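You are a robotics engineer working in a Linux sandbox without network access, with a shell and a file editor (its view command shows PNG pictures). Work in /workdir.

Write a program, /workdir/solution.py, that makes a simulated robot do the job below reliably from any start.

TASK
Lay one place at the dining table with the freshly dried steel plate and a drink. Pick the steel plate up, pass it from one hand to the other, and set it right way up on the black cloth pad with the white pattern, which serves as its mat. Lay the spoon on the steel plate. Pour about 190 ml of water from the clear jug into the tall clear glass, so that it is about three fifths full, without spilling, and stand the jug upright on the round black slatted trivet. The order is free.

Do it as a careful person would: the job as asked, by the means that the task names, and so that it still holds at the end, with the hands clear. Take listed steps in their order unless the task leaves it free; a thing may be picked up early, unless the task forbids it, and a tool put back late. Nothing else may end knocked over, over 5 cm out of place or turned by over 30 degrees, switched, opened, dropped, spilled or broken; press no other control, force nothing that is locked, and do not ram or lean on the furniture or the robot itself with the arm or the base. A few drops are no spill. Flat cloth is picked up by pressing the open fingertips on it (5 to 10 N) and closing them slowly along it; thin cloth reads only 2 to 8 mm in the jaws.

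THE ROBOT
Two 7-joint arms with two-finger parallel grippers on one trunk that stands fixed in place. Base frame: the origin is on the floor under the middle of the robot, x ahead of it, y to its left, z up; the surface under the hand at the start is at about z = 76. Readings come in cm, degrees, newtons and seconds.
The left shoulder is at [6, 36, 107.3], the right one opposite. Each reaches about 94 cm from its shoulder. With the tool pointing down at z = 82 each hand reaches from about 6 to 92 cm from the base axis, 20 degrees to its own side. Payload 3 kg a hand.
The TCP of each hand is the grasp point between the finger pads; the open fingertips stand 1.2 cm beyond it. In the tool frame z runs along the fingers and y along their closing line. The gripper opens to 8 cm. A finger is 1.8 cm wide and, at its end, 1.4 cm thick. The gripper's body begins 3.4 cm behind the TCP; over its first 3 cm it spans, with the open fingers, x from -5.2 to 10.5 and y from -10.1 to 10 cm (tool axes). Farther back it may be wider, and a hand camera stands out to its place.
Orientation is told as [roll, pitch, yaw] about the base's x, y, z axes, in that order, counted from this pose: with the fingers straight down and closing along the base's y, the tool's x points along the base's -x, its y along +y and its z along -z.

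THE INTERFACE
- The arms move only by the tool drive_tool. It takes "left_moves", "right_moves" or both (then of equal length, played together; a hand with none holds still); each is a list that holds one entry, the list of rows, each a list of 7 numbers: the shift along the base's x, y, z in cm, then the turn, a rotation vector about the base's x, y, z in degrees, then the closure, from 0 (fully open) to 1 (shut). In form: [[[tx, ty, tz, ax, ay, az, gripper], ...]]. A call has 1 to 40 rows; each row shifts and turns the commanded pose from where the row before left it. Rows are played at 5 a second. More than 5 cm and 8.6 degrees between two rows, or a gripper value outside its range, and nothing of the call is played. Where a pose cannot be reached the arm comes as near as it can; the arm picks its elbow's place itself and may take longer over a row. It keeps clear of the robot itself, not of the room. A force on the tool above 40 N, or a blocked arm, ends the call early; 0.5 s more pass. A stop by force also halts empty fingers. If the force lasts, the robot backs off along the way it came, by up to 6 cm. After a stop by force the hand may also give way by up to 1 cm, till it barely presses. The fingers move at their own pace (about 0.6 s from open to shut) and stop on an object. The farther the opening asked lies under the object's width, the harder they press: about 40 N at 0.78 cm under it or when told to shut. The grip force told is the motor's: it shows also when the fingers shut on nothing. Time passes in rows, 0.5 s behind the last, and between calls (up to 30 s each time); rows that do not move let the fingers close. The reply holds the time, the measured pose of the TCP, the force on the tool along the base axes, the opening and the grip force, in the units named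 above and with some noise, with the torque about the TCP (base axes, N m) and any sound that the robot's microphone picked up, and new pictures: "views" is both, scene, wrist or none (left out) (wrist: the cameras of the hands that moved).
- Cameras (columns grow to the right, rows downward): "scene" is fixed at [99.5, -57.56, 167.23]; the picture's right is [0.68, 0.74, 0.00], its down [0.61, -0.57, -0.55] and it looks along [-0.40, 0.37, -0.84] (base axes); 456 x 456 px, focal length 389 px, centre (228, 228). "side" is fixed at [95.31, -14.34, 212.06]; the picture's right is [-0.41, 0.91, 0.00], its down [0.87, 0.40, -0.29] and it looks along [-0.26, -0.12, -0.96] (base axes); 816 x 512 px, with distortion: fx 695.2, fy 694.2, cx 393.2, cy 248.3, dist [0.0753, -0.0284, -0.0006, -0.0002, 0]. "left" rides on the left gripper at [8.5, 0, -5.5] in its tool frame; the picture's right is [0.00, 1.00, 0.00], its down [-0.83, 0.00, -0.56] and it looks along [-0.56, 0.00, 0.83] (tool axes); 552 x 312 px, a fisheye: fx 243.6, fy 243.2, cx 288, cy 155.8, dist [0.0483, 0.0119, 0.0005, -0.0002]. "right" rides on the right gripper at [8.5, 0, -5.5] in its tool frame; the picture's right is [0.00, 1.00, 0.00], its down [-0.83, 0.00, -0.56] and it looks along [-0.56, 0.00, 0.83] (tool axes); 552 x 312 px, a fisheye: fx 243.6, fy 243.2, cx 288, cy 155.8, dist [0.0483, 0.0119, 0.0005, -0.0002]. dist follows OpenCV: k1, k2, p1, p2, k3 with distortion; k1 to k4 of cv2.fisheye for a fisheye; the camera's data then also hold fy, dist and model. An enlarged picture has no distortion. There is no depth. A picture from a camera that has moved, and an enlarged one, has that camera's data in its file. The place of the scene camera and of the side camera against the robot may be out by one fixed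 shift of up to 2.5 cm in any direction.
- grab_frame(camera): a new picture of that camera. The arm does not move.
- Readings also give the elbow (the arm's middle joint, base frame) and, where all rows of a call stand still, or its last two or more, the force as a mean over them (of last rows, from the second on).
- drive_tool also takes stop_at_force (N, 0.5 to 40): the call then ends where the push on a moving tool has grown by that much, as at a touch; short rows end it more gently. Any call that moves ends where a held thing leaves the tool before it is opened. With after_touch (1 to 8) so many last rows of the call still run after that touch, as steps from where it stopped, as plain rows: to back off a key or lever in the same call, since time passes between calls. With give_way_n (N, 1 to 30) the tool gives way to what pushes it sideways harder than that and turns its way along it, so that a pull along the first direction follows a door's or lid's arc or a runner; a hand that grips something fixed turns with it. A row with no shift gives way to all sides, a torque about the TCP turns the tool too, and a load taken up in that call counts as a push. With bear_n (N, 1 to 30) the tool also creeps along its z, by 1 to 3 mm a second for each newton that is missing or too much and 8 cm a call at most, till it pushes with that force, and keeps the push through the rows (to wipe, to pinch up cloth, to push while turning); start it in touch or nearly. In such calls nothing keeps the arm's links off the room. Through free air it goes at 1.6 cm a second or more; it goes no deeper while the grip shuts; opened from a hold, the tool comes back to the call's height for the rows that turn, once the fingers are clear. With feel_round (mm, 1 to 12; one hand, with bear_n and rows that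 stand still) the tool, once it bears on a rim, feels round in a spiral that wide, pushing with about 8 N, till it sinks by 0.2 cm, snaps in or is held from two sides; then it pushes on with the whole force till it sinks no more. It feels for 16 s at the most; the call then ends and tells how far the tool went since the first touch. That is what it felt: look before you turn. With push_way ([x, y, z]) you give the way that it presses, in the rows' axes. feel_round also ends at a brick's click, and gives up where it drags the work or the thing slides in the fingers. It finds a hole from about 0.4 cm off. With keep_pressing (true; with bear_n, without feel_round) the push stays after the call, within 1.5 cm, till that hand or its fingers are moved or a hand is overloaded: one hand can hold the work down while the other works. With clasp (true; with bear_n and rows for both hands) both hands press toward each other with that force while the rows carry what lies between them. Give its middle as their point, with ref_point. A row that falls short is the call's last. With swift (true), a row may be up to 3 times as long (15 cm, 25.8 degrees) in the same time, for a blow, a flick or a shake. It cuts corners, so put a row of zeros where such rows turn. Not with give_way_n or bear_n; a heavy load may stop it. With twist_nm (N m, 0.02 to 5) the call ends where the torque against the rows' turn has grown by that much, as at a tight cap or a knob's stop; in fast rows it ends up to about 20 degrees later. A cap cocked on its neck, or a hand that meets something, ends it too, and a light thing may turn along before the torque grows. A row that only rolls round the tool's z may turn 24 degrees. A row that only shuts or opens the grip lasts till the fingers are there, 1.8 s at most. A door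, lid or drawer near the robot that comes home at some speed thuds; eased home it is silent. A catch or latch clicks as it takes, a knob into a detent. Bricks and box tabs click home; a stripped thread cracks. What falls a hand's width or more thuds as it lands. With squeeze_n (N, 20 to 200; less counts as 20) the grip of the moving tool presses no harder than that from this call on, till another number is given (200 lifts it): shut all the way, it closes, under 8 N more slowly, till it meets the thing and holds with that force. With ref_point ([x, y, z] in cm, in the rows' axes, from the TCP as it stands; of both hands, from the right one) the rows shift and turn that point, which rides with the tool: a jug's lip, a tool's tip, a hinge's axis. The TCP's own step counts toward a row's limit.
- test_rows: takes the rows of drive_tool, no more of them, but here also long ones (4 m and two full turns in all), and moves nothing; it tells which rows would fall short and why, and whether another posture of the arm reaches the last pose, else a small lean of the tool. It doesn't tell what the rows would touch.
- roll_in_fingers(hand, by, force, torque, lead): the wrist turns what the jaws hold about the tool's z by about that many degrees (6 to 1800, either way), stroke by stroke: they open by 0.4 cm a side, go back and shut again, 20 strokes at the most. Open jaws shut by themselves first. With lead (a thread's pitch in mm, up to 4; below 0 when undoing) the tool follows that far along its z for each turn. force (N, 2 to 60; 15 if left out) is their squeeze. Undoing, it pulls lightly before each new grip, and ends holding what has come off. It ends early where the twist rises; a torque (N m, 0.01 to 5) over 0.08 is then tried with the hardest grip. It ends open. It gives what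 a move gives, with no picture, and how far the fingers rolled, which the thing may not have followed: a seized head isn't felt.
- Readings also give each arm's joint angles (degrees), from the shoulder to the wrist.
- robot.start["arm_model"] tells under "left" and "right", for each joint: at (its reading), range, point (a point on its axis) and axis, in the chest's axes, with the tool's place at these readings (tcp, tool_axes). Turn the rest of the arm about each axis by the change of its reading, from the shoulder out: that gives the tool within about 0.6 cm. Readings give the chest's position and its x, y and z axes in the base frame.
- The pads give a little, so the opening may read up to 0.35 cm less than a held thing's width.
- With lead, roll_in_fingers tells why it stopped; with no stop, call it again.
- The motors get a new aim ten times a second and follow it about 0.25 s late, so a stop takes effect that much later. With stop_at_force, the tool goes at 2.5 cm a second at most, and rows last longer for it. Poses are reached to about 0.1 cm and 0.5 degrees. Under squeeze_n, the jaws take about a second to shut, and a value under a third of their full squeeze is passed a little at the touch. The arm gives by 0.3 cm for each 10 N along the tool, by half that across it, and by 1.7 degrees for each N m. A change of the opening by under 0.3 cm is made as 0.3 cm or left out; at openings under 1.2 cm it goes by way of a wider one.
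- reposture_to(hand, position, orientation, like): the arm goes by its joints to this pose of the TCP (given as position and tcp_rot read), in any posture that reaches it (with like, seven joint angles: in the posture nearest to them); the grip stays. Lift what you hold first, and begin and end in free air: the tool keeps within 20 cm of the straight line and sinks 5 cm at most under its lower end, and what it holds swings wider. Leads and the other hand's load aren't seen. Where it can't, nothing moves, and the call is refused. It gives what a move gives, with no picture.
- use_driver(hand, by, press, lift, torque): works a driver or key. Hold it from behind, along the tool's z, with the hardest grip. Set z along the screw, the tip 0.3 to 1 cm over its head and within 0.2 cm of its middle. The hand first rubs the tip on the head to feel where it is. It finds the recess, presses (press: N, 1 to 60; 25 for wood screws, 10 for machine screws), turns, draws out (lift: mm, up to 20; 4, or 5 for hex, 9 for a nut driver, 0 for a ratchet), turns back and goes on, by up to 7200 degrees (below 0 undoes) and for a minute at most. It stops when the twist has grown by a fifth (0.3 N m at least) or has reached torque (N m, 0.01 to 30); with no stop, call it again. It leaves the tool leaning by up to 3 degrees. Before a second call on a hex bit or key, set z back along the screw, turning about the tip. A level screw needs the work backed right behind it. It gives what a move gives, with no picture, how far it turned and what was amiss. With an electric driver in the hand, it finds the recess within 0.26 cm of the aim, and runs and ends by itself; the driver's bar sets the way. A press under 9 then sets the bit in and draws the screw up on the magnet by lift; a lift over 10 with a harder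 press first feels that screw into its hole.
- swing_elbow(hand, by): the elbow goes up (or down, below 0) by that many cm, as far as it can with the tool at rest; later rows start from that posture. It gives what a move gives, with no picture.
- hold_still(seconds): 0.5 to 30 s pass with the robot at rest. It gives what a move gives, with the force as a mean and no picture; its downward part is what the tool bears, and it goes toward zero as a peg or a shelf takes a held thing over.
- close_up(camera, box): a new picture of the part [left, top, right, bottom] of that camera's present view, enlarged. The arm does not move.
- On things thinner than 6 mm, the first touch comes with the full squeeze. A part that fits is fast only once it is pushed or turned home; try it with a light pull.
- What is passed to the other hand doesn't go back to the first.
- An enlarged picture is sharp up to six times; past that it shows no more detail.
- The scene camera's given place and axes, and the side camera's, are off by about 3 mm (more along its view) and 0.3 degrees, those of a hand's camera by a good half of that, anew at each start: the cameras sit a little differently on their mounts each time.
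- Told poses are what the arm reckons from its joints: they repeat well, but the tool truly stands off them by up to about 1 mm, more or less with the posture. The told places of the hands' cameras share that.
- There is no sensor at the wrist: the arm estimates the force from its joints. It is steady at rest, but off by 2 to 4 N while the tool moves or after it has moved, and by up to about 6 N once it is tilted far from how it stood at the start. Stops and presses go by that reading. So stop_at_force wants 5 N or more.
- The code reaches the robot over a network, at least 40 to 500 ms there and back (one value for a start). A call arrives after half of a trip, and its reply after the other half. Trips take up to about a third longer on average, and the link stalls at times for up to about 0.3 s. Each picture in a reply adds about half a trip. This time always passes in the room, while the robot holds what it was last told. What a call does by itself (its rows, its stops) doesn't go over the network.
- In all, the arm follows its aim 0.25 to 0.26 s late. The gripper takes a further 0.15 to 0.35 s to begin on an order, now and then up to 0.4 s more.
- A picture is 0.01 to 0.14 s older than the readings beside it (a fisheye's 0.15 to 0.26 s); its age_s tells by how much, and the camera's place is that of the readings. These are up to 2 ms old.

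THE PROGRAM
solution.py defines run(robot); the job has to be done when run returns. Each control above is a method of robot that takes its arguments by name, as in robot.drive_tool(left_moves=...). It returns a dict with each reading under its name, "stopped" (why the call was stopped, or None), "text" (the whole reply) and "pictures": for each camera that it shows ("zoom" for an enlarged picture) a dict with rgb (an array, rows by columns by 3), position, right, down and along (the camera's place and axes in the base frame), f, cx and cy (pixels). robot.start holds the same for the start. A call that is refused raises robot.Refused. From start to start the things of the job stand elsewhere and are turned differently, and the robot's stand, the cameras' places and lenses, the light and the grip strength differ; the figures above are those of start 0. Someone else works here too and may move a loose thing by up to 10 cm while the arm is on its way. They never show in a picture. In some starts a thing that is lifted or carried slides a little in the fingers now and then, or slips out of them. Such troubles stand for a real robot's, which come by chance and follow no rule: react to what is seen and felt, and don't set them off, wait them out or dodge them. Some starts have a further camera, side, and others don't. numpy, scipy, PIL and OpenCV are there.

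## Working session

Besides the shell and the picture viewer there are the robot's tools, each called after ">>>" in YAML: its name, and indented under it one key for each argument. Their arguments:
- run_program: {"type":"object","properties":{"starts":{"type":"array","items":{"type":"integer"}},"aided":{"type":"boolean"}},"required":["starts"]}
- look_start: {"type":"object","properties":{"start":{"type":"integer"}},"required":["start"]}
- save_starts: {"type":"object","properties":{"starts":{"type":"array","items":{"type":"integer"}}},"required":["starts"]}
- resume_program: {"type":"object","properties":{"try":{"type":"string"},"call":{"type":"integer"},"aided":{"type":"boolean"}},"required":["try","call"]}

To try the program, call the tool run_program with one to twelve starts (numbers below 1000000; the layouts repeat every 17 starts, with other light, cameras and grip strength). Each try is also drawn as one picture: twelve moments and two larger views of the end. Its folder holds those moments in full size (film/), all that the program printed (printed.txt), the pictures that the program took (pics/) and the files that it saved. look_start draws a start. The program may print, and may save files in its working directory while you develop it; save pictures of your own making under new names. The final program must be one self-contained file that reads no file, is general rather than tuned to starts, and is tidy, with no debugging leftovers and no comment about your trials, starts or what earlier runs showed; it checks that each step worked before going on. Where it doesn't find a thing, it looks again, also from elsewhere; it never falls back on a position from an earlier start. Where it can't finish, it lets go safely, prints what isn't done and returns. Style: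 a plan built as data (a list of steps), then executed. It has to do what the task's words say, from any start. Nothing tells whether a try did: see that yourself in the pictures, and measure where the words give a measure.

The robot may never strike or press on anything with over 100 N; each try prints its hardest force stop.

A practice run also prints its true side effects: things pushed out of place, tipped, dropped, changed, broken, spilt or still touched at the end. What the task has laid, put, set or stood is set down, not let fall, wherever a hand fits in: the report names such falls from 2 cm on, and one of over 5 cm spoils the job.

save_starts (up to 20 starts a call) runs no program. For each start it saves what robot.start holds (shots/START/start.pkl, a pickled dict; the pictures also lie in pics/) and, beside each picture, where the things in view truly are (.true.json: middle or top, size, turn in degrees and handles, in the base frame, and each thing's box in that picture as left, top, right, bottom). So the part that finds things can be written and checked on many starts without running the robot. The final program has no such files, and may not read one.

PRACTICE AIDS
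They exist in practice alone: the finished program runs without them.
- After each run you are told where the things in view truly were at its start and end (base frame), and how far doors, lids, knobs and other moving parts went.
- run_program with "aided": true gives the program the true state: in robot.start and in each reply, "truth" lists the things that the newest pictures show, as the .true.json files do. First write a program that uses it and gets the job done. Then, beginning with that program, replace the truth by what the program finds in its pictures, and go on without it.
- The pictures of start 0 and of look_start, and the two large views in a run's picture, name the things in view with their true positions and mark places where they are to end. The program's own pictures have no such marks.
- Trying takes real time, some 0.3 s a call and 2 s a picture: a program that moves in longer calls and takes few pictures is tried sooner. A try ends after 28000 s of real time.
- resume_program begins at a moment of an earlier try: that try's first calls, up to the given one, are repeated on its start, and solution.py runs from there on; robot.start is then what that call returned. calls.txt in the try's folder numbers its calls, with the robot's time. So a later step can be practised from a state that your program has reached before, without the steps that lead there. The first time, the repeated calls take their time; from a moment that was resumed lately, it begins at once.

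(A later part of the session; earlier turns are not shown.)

```bash
cd /workdir; cat src/a_base.py src/b_arm.py
```

```text
"""Lay one place at the table: the plate on its mat, the spoon on the plate,
water in the glass and the jug on the trivet.

Lengths are in cm, angles in degrees, poses are 4 x 4 matrices in the base frame.
The job is the list PLAN at the end of the file; run() executes it.
"""
import warnings
from collections import Counter, namedtuple
from itertools import product

import cv2
import numpy as np
from scipy import ndimage
from scipy.spatial.distance import cdist
from scipy.spatial.transform import Rotation

TABLE = 76.0
X, Y, Z = np.eye(3)


class Trouble(Exception):
    """A step did not work out; the plan decides where to go on."""


# ------------------------------------------------------------------ geometry

def vec(*values):
    return np.array(values, float)


def unit(v):
    return np.asarray(v, float) / np.linalg.norm(v, axis=-1, keepdims=True)


def sin(angle):
    return np.sin(np.radians(angle))


def cos(angle):
    return np.cos(np.radians(angle))


def heading(angle):
    """Level unit vector(s) at this angle from the base's x."""
    return np.stack([cos(angle), sin(angle), np.zeros(np.shape(angle))], -1)


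def bearing(v):
    return np.degrees(np.arctan2(v[1], v[0]))


def wrap(angle):
    return (angle + 180.0) % 360.0 - 180.0


def gap(a, b):
    """Level distance between two points."""
    return float(np.hypot(a[0] - b[0], a[1] - b[1]))


def turn(rotvec):
    return Rotation.from_rotvec(rotvec, degrees=True).as_matrix()


def turn_between(start, end):
    return Rotation.from_matrix(end[..., :3, :3] @ np.swapaxes(start[..., :3, :3], -1, -2)).as_rotvec(degrees=True)


def pose(position=(0, 0, 0), axes=np.eye(3)):
    shape = np.broadcast_shapes(np.shape(position)[:-1], np.shape(axes)[:-2])
    result = np.tile(np.eye(4), shape + (1, 1))
    result[..., :3, :3], result[..., :3, 3] = axes, position
    return result


def aimed(position, z, x):
    """Pose whose z is given and whose x is as near to the given one as can be."""
    z = unit(z)
    x = unit(x - np.dot(x, z) * z)
    return pose(position, np.c_[x, np.cross(z, x), z])


def standing(position, yaw=0.0):
    return pose(position, turn(Z * yaw))


def shifted(start, shift):
    return pose(start[:3, 3] + shift, start[:3, :3])


def backed(start, distance):
    return shifted(start, -distance * start[:3, 2])


def at_height(start, z):
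    return shifted(start, Z * (z - start[2, 3]))


def carry(frame, points):
    """Points of a frame (or of many frames) in the base frame."""
    return points @ np.swapaxes(frame[..., :3, :3], -1, -2) + frame[..., None, :3, 3]


def inverse(frame):
    return np.linalg.inv(frame)


def between(start, end, share):
    position = start[..., :3, 3] + share * (end[..., :3, 3] - start[..., :3, 3])
    return pose(position, turn(share * turn_between(start, end)) @ start[..., :3, :3])


def steps_between(start, end, length, angle):
    shift = np.linalg.norm(end[..., :3, 3] - start[..., :3, 3], axis=-1).max()
    swing = np.linalg.norm(turn_between(start, end), axis=-1).max()
    return int(max(1, np.ceil(shift / length - 1e-6), np.ceil(swing / angle - 1e-6)))


def circle(radius, height, count=72):
    return heading(np.arange(count) * 360.0 / count) * radius + Z * height


# ------------------------------------------------------------------- cameras

class View:
    """A picture with the camera that took it."""

    def __init__(self, data):
        self.rgb = data['rgb']
        self.frame = pose(data['position'], np.c_[data['right'], data['down'], data['along']])
        self.focal = vec(data['f'], data.get('fy') or data['f'])
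        self.centre = vec(data['cx'], data['cy'])
        self.fisheye = data.get('model') == 'fisheye'
        self.dist = np.r_[data['dist'] if data.get('model') else [], np.zeros(5)]
        self.size = vec(*self.rgb.shape[1::-1])

    def project(self, points, frame=None):
        frame = self.frame if frame is None else frame
        local = (np.asarray(points) - frame[:3, 3]) @ frame[:3, :3]
        side, depth, k = local[..., :2], local[..., 2:], self.dist
        if self.fisheye:
            radius = np.linalg.norm(side, axis=-1, keepdims=True) + 1e-9
            angle = np.arctan2(radius, depth)
            flat = side / radius * angle * np.polyval([k[3], k[2], k[1], k[0], 1], np.minimum(angle, 1.6) ** 2)
        else:
            flat = side / np.maximum(depth, 1e-3)
            if k.any():
                flat = flat * np.polyval([k[4], k[1], k[0], 1], np.minimum((flat ** 2).sum(-1, keepdims=True), 1.5))
        return flat * self.focal + self.centre

    def shows(self, pixels, border=2):
        return ((pixels > border) & (pixels < self.size - border)).all(-1)

    def scale_at(self, point):
        """Pixels to a centimetre at this point."""
        return self.focal[0] / np.linalg.norm(point - self.frame[:3, 3])


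def sample(image, pixels):
    """Values of an image at pixel places of any shape."""
    flat = np.clip(pixels.reshape(-1, 2) - 0.5, -9, 9999).astype(np.float32)
    count = len(flat)
    flat = np.vstack([flat, np.zeros((-count % 1024, 2), np.float32)]).reshape(-1, 1024, 2)
    values = cv2.remap(image, flat, None, cv2.INTER_LINEAR, borderMode=cv2.BORDER_CONSTANT)
    return values.reshape((-1,) + image.shape[2:])[:count].reshape(pixels.shape[:-1] + image.shape[2:])


# ---------------------------------------------------------------------- arms

FINGERS_DOWN = np.diag([-1.0, 1.0, -1.0])
SIGHT = vec(-sin(24), 0, cos(24))      # middle of the hand camera's free view, tool axes
HIGH = 113.0                           # the TCP travels at this height or above
# Turned in farther than this, a shoulder's bulge swings out; on the left a chair stands there.
SHOULDER_TURN = {'left': 32.0, 'right': 110.0}
LOWEST_ELBOW = {'left': 112.0, 'right': 102.0}

# The hand and the wrist as balls (x, y, z, radius) in the tool frame.
HAND = np.array([(x, y, z, 1.3) for x in (-1, 1) for y in (-9, -4.5, 0, 4.5, 9) for z in (-4.6, -9.5)]
                + [(0, y, z, 1.3) for y in (-4.8, 4.8) for z in (0, -2.3)]
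                + [(-4.0, 0, -6.5, 2.3), (5.0, 0, -8.0, 2.2), (9.1, 0, -6.8, 2.8), (0, -6.4, -12.8, 3.0), (0, 6.4, -12.8, 3.0),
                   (0, 0, -13.5, 4.7), (0, 0, -18.0, 4.9), (0, 0, -22.0, 5.2), (0, 0, -25.0, 5.0)])
# The forearm as balls about the wrist's centre: y along the wrist's hinge, z along the forearm. It has a bracket on one side.
FOREARM = np.array([(0, -0.5, 0, 5.6), (0, 4.0, 0, 5.6), (0, 8.2, 0, 5.5), (0, 9.0, -5.0, 4.4), (0, 8.5, -9.5, 4.1), (0, 7.5, -14.0, 4.2),
                    (0, 4.5, -18.5, 5.5), (0, 0.5, -21.5, 6.2), (0, 0, -27.0, 6.2), (0, 0, -33.0, 7.0)])
NOTHING = np.zeros((0, 4))


class Arm:
    """One arm: its kinematics, and its moves with the commanded pose kept in step."""

    def __init__(self, link, side):
        self.link, self.side = link, side
        start = link.reply
        model = start['arm_model'][side]
        chest = pose(start['chest position'], np.array(start['chest axes'], float).T)
        self.zero = np.radians(model['at'])
        self.low, self.high = np.radians(model['range']).T
        self.low[0], self.high[0] = np.radians([-110.0, SHOULDER_TURN[side]])
        self.points = carry(chest, np.array(model['point'], float))
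        self.axes = unit(model['axis']) @ chest[:3, :3].T
        self.skews = np.array([np.cross(np.eye(3), axis) for axis in self.axes])
        self.tool = chest @ pose(model['tcp'], Rotation.from_matrix(np.array(model['tool_axes']).T).as_matrix())
        self.shoulder = self.points[0]
        self.camera = View(start['pictures'][side])
        self.mount = inverse(self.measured) @ self.camera.frame
        self.aim = self.measured
        self.closure = float(np.clip(1 - self.width / 8.0, 0, 1))

    # readings

    @property
    def measured(self):
        reply = self.link.reply
        axes = Rotation.from_euler('xyz', reply[self.side + '_tcp_rot'], degrees=True).as_matrix() @ FINGERS_DOWN
        return pose(reply[self.side + '_position'], axes)

    @property
    def joints(self):
        return np.radians(self.link.reply[self.side + '_joint angles'])

    @property
    def width(self):
        return self.link.reply[self.side + '_gripper_width']

    @property
    def force(self):
        reply = self.link.reply
        return np.array(reply.get(self.side + '_mean force') or reply[self.side + '_contact_force'], float)

    # kinematics, for many postures at once

    def forward(self, joints):
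        count = len(joints)
        axes, shift = np.tile(np.eye(3), (count, 1, 1)), np.zeros((count, 3))
        points, lines = np.empty((count, 7, 3)), np.empty((count, 7, 3))
        for j, skew in enumerate(self.skews):
            points[:, j], lines[:, j] = axes @ self.points[j] + shift, axes @ self.axes[j]
            angle = (joints[:, j] - self.zero[j])[:, None, None]
            axes = axes @ (np.eye(3) + np.sin(angle) * skew + (1 - np.cos(angle)) * (skew @ skew))
            shift = points[:, j] - axes @ self.points[j]
        return pose(shift, axes) @ self.tool, points, lines

    def forearm(self, points, lines):
        """Balls from the wrist to the elbow; the left arm is the right one's mirror image."""
        along, hinge = (1 if self.side == 'right' else -1) * lines[:, 4:6].transpose(1, 0, 2)
        frames = pose(points[:, 4], np.stack([np.cross(hinge, along), hinge, along], -1))
        return np.concatenate([placed(frames, FOREARM), np.c_[points[:, 3], np.full(len(points), 9.0)][:, None]], 1)

    def solve(self, joints, goals, rounds, centring=0.0):
        """Damped least squares; gives the joints, the miss in cm and the forearm's balls."""
        for done in range(rounds + 1):
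            tool, points, lines = self.forward(joints)
            error = np.c_[(goals[..., :3, 3] - tool[:, :3, 3]) / 30, np.radians(turn_between(tool, goals))]
            miss = np.linalg.norm(error, axis=1)
            if done == rounds:
                return joints, miss * 30, self.forearm(points, lines)
            transposed = np.concatenate([np.cross(lines, tool[:, None, :3, 3] - points) / 30, lines], 2)
            jacobian = transposed.transpose(0, 2, 1)
            undo = transposed @ np.linalg.inv(jacobian @ transposed + 1e-3 * np.eye(6))
            step = (undo @ (error * np.minimum(1, 0.5 / (miss + 1e-9))[:, None])[..., None])[..., 0]
            if centring and done < rounds - 3:
                pull = -centring * ((2 * joints - self.low - self.high) / (self.high - self.low)) ** 3
                step += pull - (undo @ jacobian @ pull[..., None])[..., 0]
            joints = joints + np.clip(step, -0.4, 0.4)
            if centring:
                joints = np.clip(joints, self.low, self.high)

    def slack(self, joints):
        """Degrees to the nearest joint stop; a stretched elbow counts as one."""
        to_stop = np.degrees(np.minimum(joints - self.low, self.high - joints).min(-1))
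        return np.minimum(to_stop, np.degrees(joints[..., 3]) - 30)

    def postures(self, goals, start, alike):
        """A few different postures for each goal, all of them alike to the start or not: (goal numbers, joints)."""
        if alike:
            seeds = start + np.radians([(swivel, 0, -swivel, 0, 0, 0, 0) for swivel in (0, -25, 25, -50, 50)])
        else:
            seeds = np.vstack([start, np.radians([(q1, 25, -q1 / 2, 100, q5, q6, q7) for q1 in (-50, 20) for q7 in (-130, 40)
                                                  for q5, q6 in ((0, 70), (-100, 40), (100, 40))])])
        joints, miss, balls = self.solve(np.tile(seeds, (len(goals), 1)), np.repeat(goals, len(seeds), 0), 35, 0.1 if alike else 0.3)
        good = (miss < 0.2) & (balls[:, -1, 2] > LOWEST_ELBOW[self.side]) & (np.abs(joints[:, 2]) < 2.1)
        merit = np.minimum(self.slack(joints), 35) - 2 * np.abs(joints - start).sum(1)
        keep, apart = (5, 0.15) if alike else (4 if len(goals) < 100 else 2, 0.5)
        chosen = []
        for first in range(0, len(joints), len(seeds)):
            kept = []
            for i in sorted(range(first, first + len(seeds)), key=lambda n: -merit[n]):
                if good[i] and len(kept) < keep and all(np.abs(joints[i] - joints[k]).max() > apart for k in kept):
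                    kept.append(i)
            chosen += kept
        chosen = np.array(chosen, int)
        return chosen // len(seeds), joints[chosen]

    def track(self, joints, routes):
        """Follow routes (route, key, 4, 4) from the given postures as the robot would, without moving.

        Gives the joints at each key, the poses and the forearm on the way, and the least slack.
        """
        joints, miss, balls = self.solve(joints, routes[:, 0], 2)
        at_keys, poses, links = [joints], [routes[:, 0]], [balls]
        slack = np.maximum(self.slack(joints), 5)
        for key in range(1, routes.shape[1]):
            count = steps_between(routes[:, key - 1], routes[:, key], 3.0, 8.0)
            for n in range(count):
                poses.append(between(routes[:, key - 1], routes[:, key], (n + 1) / count))
                joints, miss, balls = self.solve(joints, poses[-1], 3)
                slack = np.minimum(slack + (99 if len(poses) == 2 else 0), self.slack(joints) - 20 * np.maximum(miss - 0.2, 0))
                links.append(balls)
            at_keys.append(joints)
        return np.stack(at_keys, 1), np.stack(poses, 1), np.stack(links, 1), slack

    def swing(self, joints):
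        """The poses and the forearm on the way to each of these postures, going by the joints."""
        way = self.joints + np.linspace(0.1, 1, 10)[:, None] * (joints - self.joints)[:, None]
        poses, points, lines = self.forward(way.reshape(-1, 7))
        return poses.reshape(len(joints), -1, 4, 4), self.forearm(points, lines).reshape(len(joints), 10, -1, 4)

    def guide(self, start, joints, count):
        """Ways to each of these postures on which the tool goes straight, in `count` short swings.

        Gives the joints, the poses and the forearm after each swing, and the least slack.
        """
        shares = np.linspace(0, 1, count + 1)[1:]
        ends = self.forward(np.vstack([start, joints]))[0]
        poses = np.stack([between(ends[:1], ends[1:], share) for share in shares], 1)
        way = start + shares[:, None] * (joints - start)[:, None]
        way, miss, balls = self.solve(way.reshape(-1, 7), poses.reshape(-1, 4, 4), 12, 0.1)
        slack = (self.slack(way) - 20 * np.maximum(miss - 0.2, 0)).reshape(-1, count).min(1)
        way = way.reshape(-1, count, 7)
        jump = np.abs(np.diff(way, axis=1, prepend=np.tile(start, (len(way), 1, 1)))).max((1, 2))
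        return way, poses, balls.reshape(len(way), count, -1, 4), np.where(jump < 4.5 / count, slack, -1)

    def body(self, joints, load=NOTHING):
        """The hand, its load and the forearm in each of these postures, as balls in the base frame."""
        tools, points, lines = self.forward(joints)
        return np.concatenate([placed(tools, np.vstack([HAND, load])), self.forearm(points, lines)], 1)

    def balls(self):
        return self.body(self.joints[None])[0]

    # moves

    def play(self, poses, **options):
        """Drive through the poses, a row each. Gives the reason where it was cut short."""
        for first in range(0, len(poses), 40):
            rows = self.rows(poses[first:first + 40])
            reply = self.link.call('drive_tool', **{self.side + '_moves': [rows]}, **options)
            self.aim = poses[first:first + 40][-1]
            reason = reply['stopped'] or next((sign for sign in ('out of reach', 'leant on') if sign in reply['text']), None)
            if reason:
                self.aim = self.measured
                return reason
        return None

    def rows(self, poses):
        return [[*map(float, end[:3, 3] - start[:3, 3]), *map(float, turn_between(start, end)), self.closure]
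                for start, end in zip([self.aim] + list(poses), poses)]

    def move(self, *keys, speed=3.0, spin=6.0, eased=False, **options):
        """Go through the keys in straight lines, by at most `speed` cm and `spin` degrees a row."""
        poses = []
        for start, end in zip((self.aim,) + keys, keys):
            count = steps_between(start, end, speed, spin)
            shares = np.linspace(0, 1, count + 1)[1:]
            if eased:
                shares = 0.5 - 0.5 * np.cos(np.linspace(0, np.pi, int(count * 1.6) + 3)[1:])
            poses += [between(start, end, share) for share in shares]
        return self.play(poses, **options)

    def go(self, *keys, **options):
        """A move that has to arrive."""
        reason = self.move(*keys, **options)
        if reason:
            raise Trouble(f'the {self.side} hand was stopped: {reason.strip()}')

    def reaches(self, *keys):
        text = self.link.robot.test_rows(**{self.side + '_moves': [self.rows(keys)]})['text']
        return 'fall short' not in text

    def grip(self, closure, squeeze=200):
        self.closure = float(closure)
        self.play([self.aim] * 4, squeeze_n=squeeze)
        return self.width

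    def swing_to(self, goal, joints, exact=True):
        """Go by the joints; False where the robot refuses."""
        with warnings.catch_warnings():
            warnings.simplefilter('ignore')
            angles = Rotation.from_matrix(goal[:3, :3] @ FINGERS_DOWN).as_euler('xyz', degrees=True)
        try:
            self.link.call('reposture_to', hand=self.side, position=goal[:3, 3].tolist(),
                           orientation=angles.tolist(), like=np.degrees(joints).tolist())
        except self.link.robot.Refused:
            return False
        self.aim = self.measured
        return not self.link.reply['stopped'] and not (exact and self.move(goal))

    def guide_to(self, goal, joints):
        """Go straight to a pose and arrive in this posture."""
        count = max(steps_between(self.aim, goal, 5.0, 10.0), int(np.abs(joints - self.joints).max() / 0.25) + 1)
        way, poses, _, _ = self.guide(self.joints, joints[None], count)
        for stop, posture in zip(poses[0], way[0]):
            if not self.swing_to(stop, posture, exact=False):
                raise Trouble(f'the {self.side} hand did not get through')
        self.go(goal)

    def looking(self, target, azimuth, slant, distance, roll=0.0):
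        """Tool pose from which the camera looks at the target along that way."""
        sight = heading(azimuth) * sin(slant) - Z * cos(slant)
        back = turn(sight * roll) @ (-heading(azimuth) * cos(slant) - Z * sin(slant))
        return aimed(target - distance * sight, sight, back) @ inverse(aimed(self.mount[:3, 3], SIGHT, X))


def placed(frames, balls):
    centres = carry(frames, balls[:, :3])
    return np.concatenate([centres, np.broadcast_to(balls[:, 3:], centres.shape[:-1] + (1,))], -1)


def room_to_posts(balls, posts):
    """Least distance of each route's balls from upright cylinders (x, y, radius, top)."""
    room = np.full(len(balls), 99.0)
    for x, y, radius, top in posts:
        out = np.hypot(balls[..., 0] - x, balls[..., 1] - y) - radius
        over = balls[..., 2] - top
        distance = np.hypot(np.maximum(out, 0), np.maximum(over, 0)) + np.minimum(np.maximum(out, over), 0)
        room = np.minimum(room, (distance - balls[..., 3]).reshape(len(balls), -1).min(1))
    return room


def room_to_heaps(balls, heaps):
    """The same for a grid of distances, with 1 cm cells, over the map of the table."""
    cells = balls[..., :3].reshape(-1, 3) - (MAP_X.min(), MAP_Y.min(), TABLE)
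    distance = ndimage.map_coordinates(heaps, cells.T, order=1, cval=99.0)
    return (distance.reshape(len(balls), -1) - balls[..., 3].reshape(len(balls), -1)).min(1)


def room_to_balls(balls, others):
    if not len(others):
        return np.full(len(balls), 99.0)
    flat = balls.reshape(-1, 4)
    room = np.full(len(flat), 99.0)
    for radius in np.unique(others[:, 3]):
        room = np.minimum(room, cdist(others[others[:, 3] == radius, :3], flat[:, :3]).min(0) - radius)
    return (room - flat[:, 3]).reshape(len(balls), -1).min(1)


class Link:
    """The connection to the robot; keeps the newest readings."""

    def __init__(self, robot):
        self.robot, self.reply = robot, robot.start

    def call(self, tool, **arguments):
        self.reply = getattr(self.robot, tool)(**arguments)
        return self.reply

    def wait(self, seconds=0.5):
        self.call('hold_still', seconds=seconds)

    def picture(self, camera):
        return View(self.robot.grab_frame(camera=camera)['pictures'][camera])

    def close_up(self, camera, box):
        return View(self.robot.close_up(camera=camera, box=[int(edge) for edge in box])['pictures']['zoom'])
```

```bash
cd /workdir; cat src/c_see.py
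```

```text
# -------------------------------------------------------------------- seeing

def outline(corners, count):
    """Evenly spaced (point, tangent) pairs along a closed polygon."""
    corners = np.vstack([corners, corners[:1]])
    along = np.r_[0, np.cumsum(np.linalg.norm(np.diff(corners, axis=0), axis=1))]
    places = (np.arange(count)[:, None] + vec(0.5, 0.3, 0.7)) * along[-1] / count
    points = np.stack([np.interp(places, along, column) for column in corners.T], -1)
    return np.stack([points[:, 0], unit(points[:, 2] - points[:, 1])], 1)


def rings(*sizes):
    return np.vstack([outline(circle(radius, height, 180), count) for radius, height, count in sizes])


def jug_rim():
    angles = np.arange(0.0, 360.0, 2.0)
    radii = np.interp(np.abs(angles - 180), [0, 3, 8, 20, 35, 50, 90, 180], [6.35, 6.3, 6.05, 5.5, 5.1, 4.98, 4.9, 4.75])
    return outline(heading(angles) * radii[:, None] + Z * 21.0, 90)


def jug_handle():
    """Its inner edge, its middle and its outer edge, as seen from the side."""
    inner = np.array([(7.9, 7.6), (8.8, 10.0), (9.55, 12.0), (9.75, 14.0), (9.65, 15.5), (9.2, 16.8), (8.3, 17.8)])
    outer = np.array([(9.0, 7.3), (10.3, 9.7), (11.1, 12.0), (11.4, 14.0), (11.15, 16.0), (10.3, 17.5), (8.8, 18.8)])
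    corners = np.vstack([inner, (0.7 * inner + 0.3 * outer)[::-1], outer, inner[::-1]])
    return outline(corners @ np.array([X, Z]), 120)


def spoon_outline():
    half = np.array([(8.75, 0, 1.0), (8.4, 0.95, 1.0), (7.5, 1.7, 1.0), (6.1, 2.05, 1.0), (4.7, 1.8, 1.0), (3.6, 1.05, 1.1),
                     (3.0, 0.4, 1.2), (1.5, 0.27, 1.5), (-2.0, 0.5, 1.3), (-5.0, 0.72, 0.8), (-7.3, 0.5, 0.4), (-8.7, 0, 0.2)])
    return outline(np.vstack([half, half[-2:0:-1] * vec(1, -1, 1)]), 90)


def pad_outline():
    return outline(np.array([(-7.3, 3.5), (-6.7, 5.1), (0, 6.4), (4, 6.4), (7.7, 4.4), (8.8, -1), (8.6, -2.2), (3, -5),
                             (-5.5, -7.6), (-6.9, -7.3), (-7.3, -3)]) @ np.eye(2, 3) + Z * 0.8, 90)


# edges: what shows of the thing, in a frame that stands under its middle; level: the height of its main edges;
# turns: how many directions to try; dark: the grey that it stays under (the table is 200), if it is dark;
# lined: its edge is a thin dark line; size, top: the room that it takes; sure: the match that counts as found.
Shape = namedtuple('Shape', 'edges level turns dark lined size top sure')
SHAPES = {
    'plate': Shape(rings((11.38, 2.6, 90), (9.1, 2.3, 40), (6.9, 0.4, 30), (4.45, 0.4, 30)), 2.5, 1, 0, False, 11.5, 2.7, 0.28),
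    'trivet': Shape(rings((8.9, 1.6, 90)), 1.6, 1, 110, False, 9.0, 1.8, 0.35),
    'pad': Shape(pad_outline(), 0.8, 60, 70, False, 8.5, 1.9, 0.33),
    'jug': Shape(jug_rim(), 21.0, 24, 0, True, 6.2, 21.0, 0.33),
    'glass': Shape(rings((3.29, 12.5, 60)), 12.5, 1, 0, True, 3.4, 12.5, 0.3),
    'spoon': Shape(spoon_outline(), 1.0, 72, 0, False, 8.8, 1.7, 0.32),
}

CELL = 0.25                                   # the map of the table top
MAP_X, MAP_Y = np.meshgrid(np.arange(15.0, 115.0, CELL), np.arange(-85.0, 45.0, CELL))


def around(point, radius):
    return np.hypot(MAP_X - point[0], MAP_Y - point[1]) <= radius


def edge_field(rgb):
    """Each pixel's edge direction as a doubled angle; about 1 long at a sharp edge, short at a soft shadow."""
    grey = cv2.GaussianBlur(np.log(rgb.astype(np.float32).mean(2) + 20), (0, 0), 1.0)
    down, across = np.gradient(grey - cv2.GaussianBlur(grey, (0, 0), 3.5))
    power = across ** 2 + down ** 2
    norm = 0.6 * power + 0.8 * cv2.GaussianBlur(power, (0, 0), 3.0) + 4 * np.median(power) + 1e-4
    return np.dstack([across ** 2 - down ** 2, 2 * across * down]) / norm[..., None]


def doubled(tangents):
    """The edge field's value on an edge with these tangents."""
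    across, down = tangents[..., 0], tangents[..., 1]
    return -np.stack([across ** 2 - down ** 2, 2 * across * down], -1) / (across ** 2 + down ** 2 + 1e-12)[..., None]


def from_above(view, height):
    """The picture laid onto the map at that height, the table made white, and the cells that it covers."""
    cells = np.dstack([MAP_X, MAP_Y, np.full(MAP_X.shape, height)])
    pixels = view.project(cells)
    rays = unit(cells - view.frame[:3, 3])
    covered = view.shows(pixels, 8) & (rays[..., 2] < -0.45) & (rays @ view.frame[:3, 2] > 0.5)
    if view.fisheye:
        covered &= pixels[..., 1] < 0.69 * view.size[1]      # the fingers show below
    blur = max(0.3, 0.4 * CELL * view.scale_at(cells[covered].mean(0))) if covered.any() else 1.0
    rgb = sample(cv2.GaussianBlur(view.rgb, (0, 0), blur), pixels).astype(np.float32)
    if covered.sum() < 200:
        return rgb, np.zeros_like(covered)
    grey = rgb.mean(2)
    low, high = np.percentile(grey[covered], [65, 90])
    return rgb * 200 / (rgb[covered & (grey >= low) & (grey <= high)].mean(0) + 1), covered


def candidates(name, views, allowed, count=3, base=TABLE):
    """The likeliest places of a thing on the table, best first, as (match, frame)."""
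    shape = SHAPES[name]
    field, dark, coloured, cover = 0, 0, 0, 0
    for view in views:
        rgb, covered = from_above(view, base + shape.level)
        field = field + edge_field(rgb) * covered[..., None]
        dark = dark + (rgb.mean(2) < (shape.dark or 90)) * covered
        coloured = coloured + (np.ptp(rgb, axis=2) > 0.3 * rgb.max(2) + 8) * covered
        cover = cover + covered
    cover = np.maximum(cover, 1 if len(views) == 1 else 1.5).astype(np.float32)
    field = cv2.GaussianBlur((field / cover[..., None]).astype(np.float32), (0, 0), 1.0)
    edges = shape.edges[np.abs(shape.edges[:, 0, 2] - shape.level) < 1.0]
    reach = int(np.linalg.norm(edges[:, 0, :2], axis=1).max() / CELL) + 2
    matches = []
    for yaw in np.arange(shape.turns) * 360.0 / shape.turns:
        points, tangents = (edges @ turn(Z * yaw).T).transpose(1, 0, 2)
        kernel = np.zeros((2 * reach + 1, 2 * reach + 1, 2), np.float32)
        columns, rows = np.round(points[:, :2] / CELL).astype(int).T + reach
        np.add.at(kernel, (rows, columns), doubled(tangents) / len(points))
        matches.append(sum(cv2.filter2D(field[..., c], -1, kernel[..., c], borderType=cv2.BORDER_CONSTANT) for c in (0, 1)))
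    match, yaws = np.max(matches, 0), np.argmax(matches, 0) * 360.0 / shape.turns
    dark, coloured = (cv2.blur((part / cover).astype(np.float32), (reach, reach)) for part in (dark, coloured))
    match *= (np.clip(dark / 0.45, 0, 1) if shape.dark else 1 - 0.5 * dark) * (1 - 0.5 * coloured)
    match[~allowed] = -1
    found = []
    for _ in range(count):
        best = np.unravel_index(match.argmax(), match.shape)
        found.append((float(match[best]), standing((MAP_X[best], MAP_Y[best], base), yaws[best])))
        match[around(found[-1][1][:3, 3], 5)] = -1
    return found


def match_edges(edges, frames, view, field):
    """How well the edges, placed by each of the frames, lie on the picture's edges (0 to 1)."""
    pixels = view.project(carry(frames, edges[:, 0]))
    tangents = view.project(carry(frames, edges[:, 0] + 0.1 * edges[:, 1])) - pixels
    shown = view.shows(pixels)
    agreement = (sample(field, pixels) * doubled(tangents)).sum(-1) * shown
    return agreement.sum(-1) / np.maximum(shown.sum(-1), 0.6 * len(edges))


def refine(edges, frame, views, spread, blurs=(0.25, 0.1), pivot=(0, 0, 0), stiffness=0.003):
    """Move the frame till the edges fit the pictures best. Gives (frame, match in each picture).

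    spread: how far it may be off along and about its own x, y and z; it turns about the pivot.
    """
    random = np.random.default_rng(0)
    spread = np.array(spread, float)
    fields = [edge_field(view.rgb) for view in views]
    middle = carry(frame, edges[:, 0]).mean(0)

    def moved(changes):
        return frame @ pose(pivot) @ pose(changes[:, :3], turn(changes[:, 3:])) @ pose(-np.array(pivot))

    mean, scatter = np.zeros(6), np.eye(6)
    for blur in blurs:
        blurred = [cv2.GaussianBlur(field, (0, 0), max(0.8, blur * view.scale_at(middle))) for view, field in zip(views, fields)]
        for _ in range(5):
            draws = np.vstack([mean, random.multivariate_normal(mean, scatter, 100 * np.count_nonzero(spread))])
            total = sum(match_edges(edges, moved(draws * spread), *pair) for pair in zip(views, blurred))
            best = draws[np.argsort(stiffness * (draws ** 2).sum(1) - total)[:len(draws) // 12]]
            scatter = (best - mean).T @ (best - mean) / len(best) + 1e-5 * np.eye(6)
            mean = best.mean(0)
        scatter = 2 * scatter + 0.003 * np.eye(6)
    result = moved(mean[None] * spread)
    return result[0], [float(match_edges(edges, result, *pair)[0]) for pair in zip(views, blurred)]


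def dark_line(edges, frame, view):
    """1 where the edges lie on a line that is darker than both its sides, 0 where they do not."""
    across = np.cross(edges[:, 1], Z)[:, None] * np.linspace(-0.36, 0.36, 13)[:, None]
    grey = sample(view.rgb.mean(2).astype(np.float32), view.project(carry(frame, edges[:, :1] + across))) + 10
    ratio = grey[:, 4:9].min(1) / np.minimum(grey[:, :2].mean(1), grey[:, -2:].mean(1))
    return float(np.clip((0.95 - np.percentile(ratio, 40)) / 0.15, 0, 1))


def measure(name, view, near, allowed):
    """Find a thing in a close picture, at the height of the frame where it is expected: (match, frame)."""
    shape = SHAPES[name]
    starts = [start for n, start in enumerate(candidates(name, [view], allowed, 2, near[2, 3])) if n == 0 or start[0] > 0.15]
    if shape.lined:      # anything may show through a clear thing and spoil its rough match
        starts.append((shape.sure, near))
    spread = (0.3, 0.3, 0, 0, 0, 200.0 / shape.turns if shape.turns > 1 else 0)
    results = []
    for rough, start in starts:
        frame, (match,) = refine(shape.edges, start, [view], spread)
        results.append((np.sqrt(max(match, 0) * max(rough, 0)) * (dark_line(shape.edges, frame, view) if shape.lined else 1), frame))
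    match, frame = max(results, key=lambda result: result[0])
    if name == 'jug':    # only the small spout tells how it is turned
        fits = [refine(shape.edges, frame @ standing((0, 0, 0), yaw), [view], spread) for yaw in range(0, 360, 24)]
        frame = max(fits, key=lambda fit: fit[1])[0]
    return match, frame


GLASS_FLOOR = 0.6


def glass_inside(height):
    return 2.72 + 0.036 * height


def millilitres(level):
    low, high = glass_inside(GLASS_FLOOR), glass_inside(level)
    return np.pi / 3 * (level - GLASS_FLOOR) * (low ** 2 + low * high + high ** 2)


def water_in(glass, view, empty, least, most):
    """Millilitres in the glass, or None: its surface is a new edge round what has changed since it was empty."""
    def logarithm(picture):
        return np.log(cv2.GaussianBlur(picture.rgb.astype(np.float32), (0, 0), 1.2) + 15)

    change = logarithm(view) - logarithm(empty)
    change -= np.median(change, (0, 1))
    levels = np.arange(GLASS_FLOOR, 12.2, 0.04)
    levels = levels[(millilitres(levels) >= least) & (millilitres(levels) <= most)][:, None, None]
    scale = view.scale_at(glass[:3, 3] + Z * 6)
    rim = view.project(carry(glass, circle(1.0, 0.0, 60) * glass_inside(levels) + Z * levels))
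    tangents = unit(np.roll(rim, -1, 1) - np.roll(rim, 1, 1))
    outward = scale * tangents[..., ::-1] * vec(1, -1)
    outward *= np.sign((outward * (rim - rim.mean(1, keepdims=True))).sum(-1, keepdims=True))

    def step(image, full):
        across = [sample(image, rim - reach * outward) - sample(image, rim + reach * outward) for reach in (0.1, 0.2, 0.35)]
        return np.clip(np.mean(across, 0) / full, -1, 1).mean(1)

    new_edges = cv2.GaussianBlur(edge_field(view.rgb) - edge_field(empty.rgb), (0, 0), 0.07 * scale)
    score = (step(change[..., 1:].mean(2) - change[..., 0], 0.08) + step(np.abs(change.mean(2)), 0.15)
             + 2 * (sample(new_edges, rim) * doubled(tangents)).sum(-1).mean(1)) / 3
    return millilitres(float(levels[score.argmax(), 0, 0])) if score.max() > 0.2 else None


def table_top(views):
    """The table's cells on the map, and the distances from the coloured heaps on it (food, cloth)."""
    white, coloured, cover = 0, 0, 0
    for view in views:
        rgb, covered = from_above(view, TABLE + 1)
        colour = np.ptp(rgb, axis=2) > 0.25 * rgb.max(2) + 8
        white = white + (~colour & (rgb.mean(2) > 130) & covered)
        coloured, cover = coloured + (colour & covered), cover + covered
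    table = cv2.morphologyEx((white > 0.6 * cover).astype(np.uint8), cv2.MORPH_OPEN, np.ones((13, 13)))
    count, labels, stats, _ = cv2.connectedComponentsWithStats(table)
    if count < 2:
        raise Trouble('the table was not found')
    largest = (labels == 1 + stats[1:, cv2.CC_STAT_AREA].argmax()).astype(np.uint8)
    table = cv2.fillConvexPoly(np.zeros_like(table), cv2.convexHull(cv2.findNonZero(largest)), 1)
    table = cv2.erode(table, np.ones((17, 17)))
    taken = cv2.morphologyEx(table & (coloured > 0.6 * cover), cv2.MORPH_OPEN, np.ones((3, 3)))
    inside = ndimage.distance_transform_edt(cv2.morphologyEx(taken, cv2.MORPH_CLOSE, np.ones((9, 9)))) * CELL
    inside = ndimage.maximum_filter(inside, 5)[::4, ::4].T
    heights = np.where(inside > 0, np.minimum(1.5 + inside, 7.0), -1)
    return table > 0, ndimage.distance_transform_edt(np.arange(25) > heights[..., None]) - 0.5
```

```bash
cd /workdir; cat src/d_job.py
```

```text
# ------------------------------------------------- how the things are handled

def plate_grip(slant, depth, rise, flip):
    """Tool pose in the plate's frame at the rim on its +x side.

    slant: from the plate's axis; depth: of the rim between the fingers; rise: of the TCP toward the upper finger.
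    """
    along, up = -X * sin(slant) - Z * cos(slant), Z * sin(slant) - X * cos(slant)
    return aimed(vec(11.5, 0, 2.5) + depth * along + rise * up, along, np.cross(flip * up, along))


def tipped(angle):
    """The plate tipped on its foot, with its +x side going up."""
    return pose(-6.9 * X) @ pose(axes=turn(-Y * angle)) @ pose(6.9 * X)


# Rows of (tip, slant, depth, rise). The first hand pinches the plate's wall and works it deep into the fingers;
# the second holds the flat rim and lets it ease out between the pads, as the palm would meet the table otherwise.
PLATE_PINCH = [(0, 8, 1.0, 1.1), (4, 19, 1.2, 0.6), (9, 37, 1.6, -0.25), (14, 44, 1.8, -0.75)]
PLATE_HELD = (46, 2.5, 1.55)
PLATE_TAKEN = (84, 1.0, 0.0)
PLATE_EASED = [(18, 110, 1.0, 0.1), (13, 75, 1.0, 0.25), (8, 64, 1.0, 0.4), (4, 53, 1.0, 0.6)]
PLATE_BALLS = np.c_[np.vstack([circle(10.3, 1.9, 18), circle(6.0, 1.2, 10), circle(0, 1.2, 1)]), np.full(29, 1.2)]

SPOON_GRIP = vec(-0.2, 0, 1.3)
SPOON_BALLS = np.array([(x, 0, 1, 1.5) for x in (-7, -2, 3, 7)])
SPOON_ON_PLATE = pose((-2.0, 0, 1.2), turn(Y * 7.5))     # its bowl on the plate's floor, its handle on the rim

SPOUT = vec(-6.35, 0, 21.0)                              # the jug's +x points to its handle
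HANDLE_BALLS = np.array([(7.5, 0, 8, 1.5), (9.6, 0, 11.5, 1.5), (10.0, 0, 15, 1.5)])
JUG_BALLS = np.vstack([[(0, 0, 6, 6.0), (0, 0, 11, 5.7), (0, 0, 16, 5.2)], HANDLE_BALLS,
                       np.c_[np.vstack([circle(4.6, 1.0, 8), circle(4.6, 20.0, 8)]), np.ones(16)]])
JUG_SAG = pose((7, 0, 14)) @ pose(axes=turn((0, -3.5, 2.5))) @ pose((-7, 0, -14))      # as it settles on the fingers
CARRY_HEIGHT = 18.0                                      # of the jug's foot, over the glass's rim
WATER = 190.0                                            # ml
FLOW = 30.0                                              # ml that leave the jug for each further degree


def jug_grip(side):
    """Tool pose in the jug's frame: both fingers stand in the handle's loop, to be spread against it."""
    return aimed(vec(7.0, 0, 12.8), side * Y * cos(8) - X * sin(8), X)


def jug_pinch(way):
    """Tool pose in the jug's frame from which it is turned on the spot, by the top of its handle."""
    return aimed(vec(7.6, 0, 18.5), -Z, way * X)


def pouring(glass, azimuth, tilt):
    """The jug's frame with its spout over the glass, tilted that far, its handle to that side."""
    height = np.interp(tilt, [0, 30, 45, 55, 65, 72], [21 + CARRY_HEIGHT, 25.0, 19.5, 16.5, 15.3, 15.0])
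    spout = glass[:3, 3] + 1.6 * heading(azimuth) + Z * height
    return standing(spout, azimuth) @ pose(axes=turn(-Y * tilt)) @ pose(-SPOUT)


# ------------------------------------------------------- the robot at the table

Option = namedtuple('Option', 'merit arm tag route joints')
Held = namedtuple('Held', 'name frame balls')            # the thing's frame and balls in the tool frame
Grasp = namedtuple('Grasp', 'narrowest widest loose back')   # openings that mean a hold; closure and way back to let go
GRASPS = {'plate': Grasp(0.08, 1.2, 0.4, 6), 'spoon': Grasp(0.15, 1.6, 0.65, 3), 'jug': Grasp(5.3, 7.5, 0.75, 4)}
Support = namedtuple('Support', 'name height within')    # what a thing is to end on, how high, and how near to its middle
SUPPORTS = {'plate': Support('pad', 1.85, 4.0), 'spoon': Support('plate', 3.0, 6.0), 'jug': Support('trivet', 1.8, 3.0)}
REST = {'left': vec(40, 30, 120), 'right': vec(34, -54, 120)}
SURVEYS = [[('right', (50, -42), 8), ('left', (50, -2), 8), ('right', (82, -42), 16), ('left', (80, -8), 22)],
           [('right', (68, -58), 12), ('left', (62, 16), 10), ('right', (90, -22), 26), ('left', (60, -22), 24)]]


def merit_of(option):
    return option.merit


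class Robot:
    """Both arms, what they know of the table, and the ways to look and to move among the things on it."""

    def __init__(self, robot):
        self.link = Link(robot)
        self.arms = {side: Arm(self.link, side) for side in ('right', 'left')}
        self.things, self.guesses = {}, {}       # frames of the things on the table
        self.homes = {}                          # where the held things were taken from
        self.held, self.busy = {}, {}            # for each side: what the hand holds, and what its fingers are at
        self.last_way, self.failed_ways = None, Counter()
        self.table, self.heaps = np.ones(MAP_X.shape, bool), np.full((2, 2, 2), 99.0)

    def other(self, arm):
        return self.arms['left' if arm.side == 'right' else 'right']

    def place(self, name):
        return self.things[name][:3, 3]

    def hold(self, arm, name, frame, balls):
        self.held[arm.side] = Held(name, frame, placed(frame, balls))
        if name in self.things:
            self.homes[name] = self.things.pop(name)

    def grips(self, arm):
        grasp = GRASPS[self.busy[arm.side]]
        return grasp.narrowest < arm.width < grasp.widest

    def lies_on_support(self, name, frame=None, beyond=0.0):
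        support, frame = SUPPORTS.get(name), self.things.get(name) if frame is None else frame
        return (support is not None and frame is not None and support.name in self.things
                and gap(frame[:3, 3], self.place(support.name)) < support.within + beyond)

    def settled(self, name, frame):
        """The frame upright, at the height of what the thing stands on there."""
        height = SUPPORTS[name].height if self.lies_on_support(name, frame, 2.5) else 0
        return standing((*frame[:2, 3], TABLE + height), bearing(frame[:3, 1]) - 90)

    def let_go(self, arm, closure=None):
        """Loosen the fingers, draw them out and go up."""
        grasp, held = GRASPS[self.busy.pop(arm.side)], self.held.pop(arm.side, None)
        if held and not any(other.name == held.name for other in self.held.values()):
            self.things[held.name] = self.settled(held.name, arm.aim @ held.frame)
        arm.grip(closure or grasp.loose)
        arm.move(backed(arm.aim, grasp.back), speed=1)
        self.rise(arm)
        arm.grip(0)

    # choosing among ways

    def posts(self, skip=()):
        posts = []
        for name, frame in {**self.guesses, **self.things}.items():
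            if name not in skip and name != 'spoon':
                posts.append((*frame[:2, 3], SHAPES[name].size, frame[2, 3] + SHAPES[name].top))
                if name == 'jug':
                    posts.append((*(frame[:2, 3] + 8.5 * frame[:2, 0]), 2.8, frame[2, 3] + 20))
        return posts

    def taken_by(self, arm):
        held = self.held.get(arm.side)
        return np.vstack([arm.balls(), placed(arm.aim, held.balls) if held else NOTHING])

    def room(self, hand, links, skip, avoid, gone=()):
        """The least free room of each route's hand and forearm; the hand may touch the things in `skip`."""
        both = np.concatenate([hand, links], 2)
        return np.min([room_to_posts(hand, self.posts([*skip, *gone])), room_to_posts(links, self.posts(gone)) - 1,
                       room_to_heaps(both, self.heaps), room_to_balls(both, avoid) - 1,
                       (links[..., 2] - links[..., 3]).min((1, 2)) - TABLE - 1], 0)

    def options(self, arm, routes, way='swing', start=None, anchor=0, skip=(), load=None, avoid=None, gone=()):
        """Rank routes, given as {tag: (cost, key poses)}, by joint slack and free room; best first.

        way: how the arm gets from the start (joints) to the first key: it is 'there' already, or goes
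        by a 'swing' (empty) or 'straight', and then takes a posture that suits the key `anchor`.
        """
        if not routes:
            return []
        tags, start = list(routes), arm.joints if start is None else start
        costs, keys = np.array([routes[tag][0] for tag in tags], float), np.array([routes[tag][1] for tag in tags])
        if load is None:
            load = self.held[arm.side].balls if arm.side in self.held else NOTHING
        body = np.vstack([HAND, load])
        avoid = self.taken_by(self.other(arm)) if avoid is None else avoid
        if way == 'there':
            numbers, joints = np.arange(len(tags)), np.tile(start, (len(tags), 1))
        else:
            numbers, joints = arm.postures(keys[:, anchor], start, way == 'straight')
            if not len(numbers):
                return []
            joints = arm.track(joints, keys[numbers, anchor::-1])[0][:, -1]
        at_keys, poses, links, slack = arm.track(joints, keys[numbers])
        first = 2 if way == 'there' else 0      # where the hand is, it may be near to something
        hand = placed(poses[:, first:], body)
        room = self.room(hand, links[:, first:], skip, avoid, gone)
        if way == 'swing':
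            poses, links = arm.swing(joints)
            swung = placed(poses, HAND)
            lowest = (swung[..., 2] - swung[..., 3]).min((1, 2)) - TABLE
            room = np.min([room, self.room(swung, links, (), avoid) - 2.5, lowest - 8], 0)
        if way == 'straight':
            _, poses, links, on_the_way = arm.guide(start, joints, 8)
            room = np.minimum(room, self.room(placed(poses, body), links, skip, avoid, gone))
            slack = np.minimum(slack, on_the_way)
        if way != 'there':
            slack = np.minimum(slack, arm.slack(joints))
        merit = np.minimum(slack, 20) / 4 + 2 * np.minimum(room, 3.5) - costs[numbers] - 0.25 * np.abs(joints - start).sum(1)
        return [Option(merit[i], arm, tags[numbers[i]], keys[numbers[i]], at_keys[i])
                for i in np.argsort(-merit) if slack[i] > 3 and room[i] > 0.6]

    def ranked(self, options, what):
        """The options, best first; those that have led to trouble come later."""
        return sorted(options, key=lambda o: 2.5 * self.failed_ways[what, o.arm.side, o.tag] - o.merit)

    def choose(self, options, what):
        if not options:
            raise Trouble(f'there is no free way to {what}')
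        option = self.ranked(options, what)[0]
        self.last_way = what, option.arm.side, option.tag
        return option

    def swing_in(self, options, what):
        """Go to the start of the best option that the robot accepts and can follow to its end."""
        for option in self.ranked(options, what)[:5]:
            arm = self.choose([option], what).arm
            if arm.swing_to(option.route[0], option.joints[0]) and (len(option.route) == 1 or arm.reaches(*option.route[1:])):
                return option
            if self.link.reply['stopped']:
                break
        raise Trouble(f'there is no free way to {what}')

    def rise(self, arm, height=HIGH - 5):
        if arm.aim[2, 3] < height:
            arm.move(at_height(arm.aim, height), speed=1.5 if arm.side in self.held else 3.0)

    def rest(self, arm):
        """Take an empty hand up and out of the way."""
        if gap(arm.aim[:3, 3], REST[arm.side]) > 3:
            goal = {0: (0, [pose(REST[arm.side], FINGERS_DOWN)])}
            if not self.options(arm, goal):
                self.rise(arm, HIGH)
            self.swing_in(self.options(arm, goal), f'rest the {arm.side} hand')

    # looking

    def views_of(self, arm, target, radius, slants=(12, 22, 32, 42, 52), height=119.0):
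        """Options for a hand camera to look down on a target with nothing in between."""
        routes, blocking = {}, self.taken_by(self.other(arm))
        for offset in (0, -35, 35, -70, 70):
            for slant in slants:
                distance = max(height - target[2], 26) / cos(slant)
                goal = arm.looking(target, bearing(target - arm.shoulder) + offset, slant, distance)
                shares = np.linspace(0.15, 0.8, 6)[:, None]
                sight = np.c_[(goal @ arm.mount)[:3, 3] * (1 - shares) + target * shares, radius * shares]
                hidden = max(0, -room_to_balls(sight[None], blocking)[0])
                routes[offset, slant] = (slant / 8 + abs(offset) / 50 + 2 * hidden, [goal])
        return self.options(arm, routes)

    def snap(self, arm, points, margin=2.0):
        """An enlarged picture of these points from a hand camera."""
        self.link.wait()
        points = np.vstack([points + shift for shift in margin * np.r_[np.eye(3), -np.eye(3)]])
        pixels = arm.camera.project(points, arm.measured @ arm.mount)
        limit = arm.camera.size
        low = np.clip(pixels.min(0), (limit[0] / 2 - 190, 0), (limit[0] / 2 + 130, limit[1] - 60))
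        high = np.clip(pixels.max(0), low + 60, (limit[0] / 2 + 190, limit[1]))
        return self.link.close_up(arm.side, [*low, *high])

    def free_for(self, name):
        """Where a thing can be, given where the others are."""
        allowed = self.table.copy()
        for other, frame in self.things.items():
            if other != name and other != 'spoon' and {name, other} not in ({'plate', 'pad'}, {'jug', 'trivet'}):
                allowed &= ~around(frame[:3, 3], 0.8 * SHAPES[other].size)
        return allowed

    def seen(self, name, arm, near, within=4.0):
        """Measure a thing from where the camera is now; its frame, or None."""
        shape, middle = SHAPES[name], near[:3, 3]
        view = self.snap(arm, middle + circle(shape.size + min(within, 6), shape.level, 12), 0)
        match, frame = measure(name, view, near, around(middle, within) & self.free_for(name))
        return frame if match > shape.sure else None

    def confirm(self, name, arm, edges=None):
        """Last look before a grasp, from wherever the camera is: the thing has to be where it was."""
        shape, frame = SHAPES[name], self.things[name]
        spread = (0.3, 0.3, 0, 0, 0, 2.0 if shape.turns > 1 and edges is None else 0)
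        edges = shape.edges if edges is None else edges
        frame, (match,) = refine(edges, frame, [self.snap(arm, carry(frame, edges[:, 0]))], spread, (0.3, 0.12))
        if match < 0.65 * shape.sure or gap(frame[:3, 3], self.place(name)) > 1.5:
            raise Trouble(f'the {name} is not where it was')
        return frame

    def look(self, name, near, arms, within=12.0):
        target = near[:3, 3] + Z * SHAPES[name].level
        options = [option for arm in arms for option in self.views_of(arm, target, SHAPES[name].size)]
        arm = self.swing_in(options, f'look at the {name}').arm
        return self.seen(name, arm, near, within), arm

    def survey(self, stations, arms):
        """Overview pictures of the table from high up."""
        views = []
        for side, spot, slant in stations:
            for arm in sorted(arms, key=lambda a: a.side != side):
                target = vec(*spot, TABLE)
                routes = {more: (more, [arm.looking(target, 0, slant + more, 54 / cos(slant + more))]) for more in (0, 8, 16, 24)}
                try:
                    self.swing_in(self.options(arm, routes), 'survey the table')
                except Trouble:
                    continue
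                self.link.wait()
                views.append(self.link.picture(arm.side))
                break
        return views

    def find(self, name, arms=None, views=None):
        """Measure a thing anew; where it is not as last seen, search the table, then from elsewhere."""
        arms = arms or [arm for side, arm in self.arms.items() if side not in self.held]
        last = self.things.pop(name, None)
        tries = [] if last is None else [last]
        searches = ([views] if views else []) + [None] * len(SURVEYS)
        while tries or searches:
            if not tries:
                pictures = searches.pop(0) or self.survey(SURVEYS[-1 - len(searches)], arms)
                tries = [frame for _, frame in candidates(name, pictures, self.free_for(name))] if pictures else []
                continue
            self.guesses[name] = near = self.settled(name, tries.pop(0))
            try:
                frame, arm = self.look(name, near, arms)
                if frame is not None and gap(frame[:3, 3], near[:3, 3]) > 4:
                    frame, arm = self.look(name, self.settled(name, frame), [arm], 4.0)
            except Trouble:
                continue
            if frame is not None:
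                self.things[name] = frame
                del self.guesses[name]
                return frame
            self.failed_ways[self.last_way] += 1
        self.guesses.pop(name, None)
        if last is not None:
            self.things[name] = last
        raise Trouble(f'the {name} was not found')

    def find_if_in_view(self, name, arm):
        """The same with the one free hand, if that can get a view of the thing."""
        if self.views_of(arm, self.place(name) + Z * SHAPES[name].level, SHAPES[name].size):
            self.find(name, [arm])

    def check_still_there(self, name, arm):
        """A last look at a support, if the free hand can get one; what is held over it may hide it."""
        options = self.views_of(arm, self.place(name) + Z * SHAPES[name].level, SHAPES[name].size)
        frame = self.look(name, self.things[name], [arm])[0] if options else None
        if frame is not None and gap(frame[:3, 3], self.place(name)) > 1.5:
            self.things[name] = frame
            raise Trouble(f'the {name} has been moved')

    def seen_in_hand(self, arm, cameras, spread, pivot, droops=(0,)):
        """Measure how the held thing sits in the hand, where it may have drooped about the pivot; False where it does not show."""
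        held = self.held[arm.side]
        shape = SHAPES[held.name]
        starts = [held.frame @ pose(pivot) @ pose(axes=turn(-Y * droop)) @ pose(-np.array(pivot)) for droop in droops]
        views = [self.snap(camera, carry(arm.aim @ starts, shape.edges[:, 0]).reshape(-1, 3)) for camera in cameras]
        frame, matches = max((refine(shape.edges, arm.measured @ start, views, spread, (0.6, 0.3, 0.12), pivot) for start in starts),
                             key=lambda result: sum(result[1]))
        if max(matches) < 0.7 * shape.sure:
            return False
        frame = inverse(arm.measured) @ frame
        self.held[arm.side] = Held(held.name, frame, placed(frame @ inverse(held.frame), held.balls))
        return True

    def tool_for(self, arm, frame):
        """Where the tool has to be for the held thing to be there."""
        return frame @ inverse(self.held[arm.side].frame)
```

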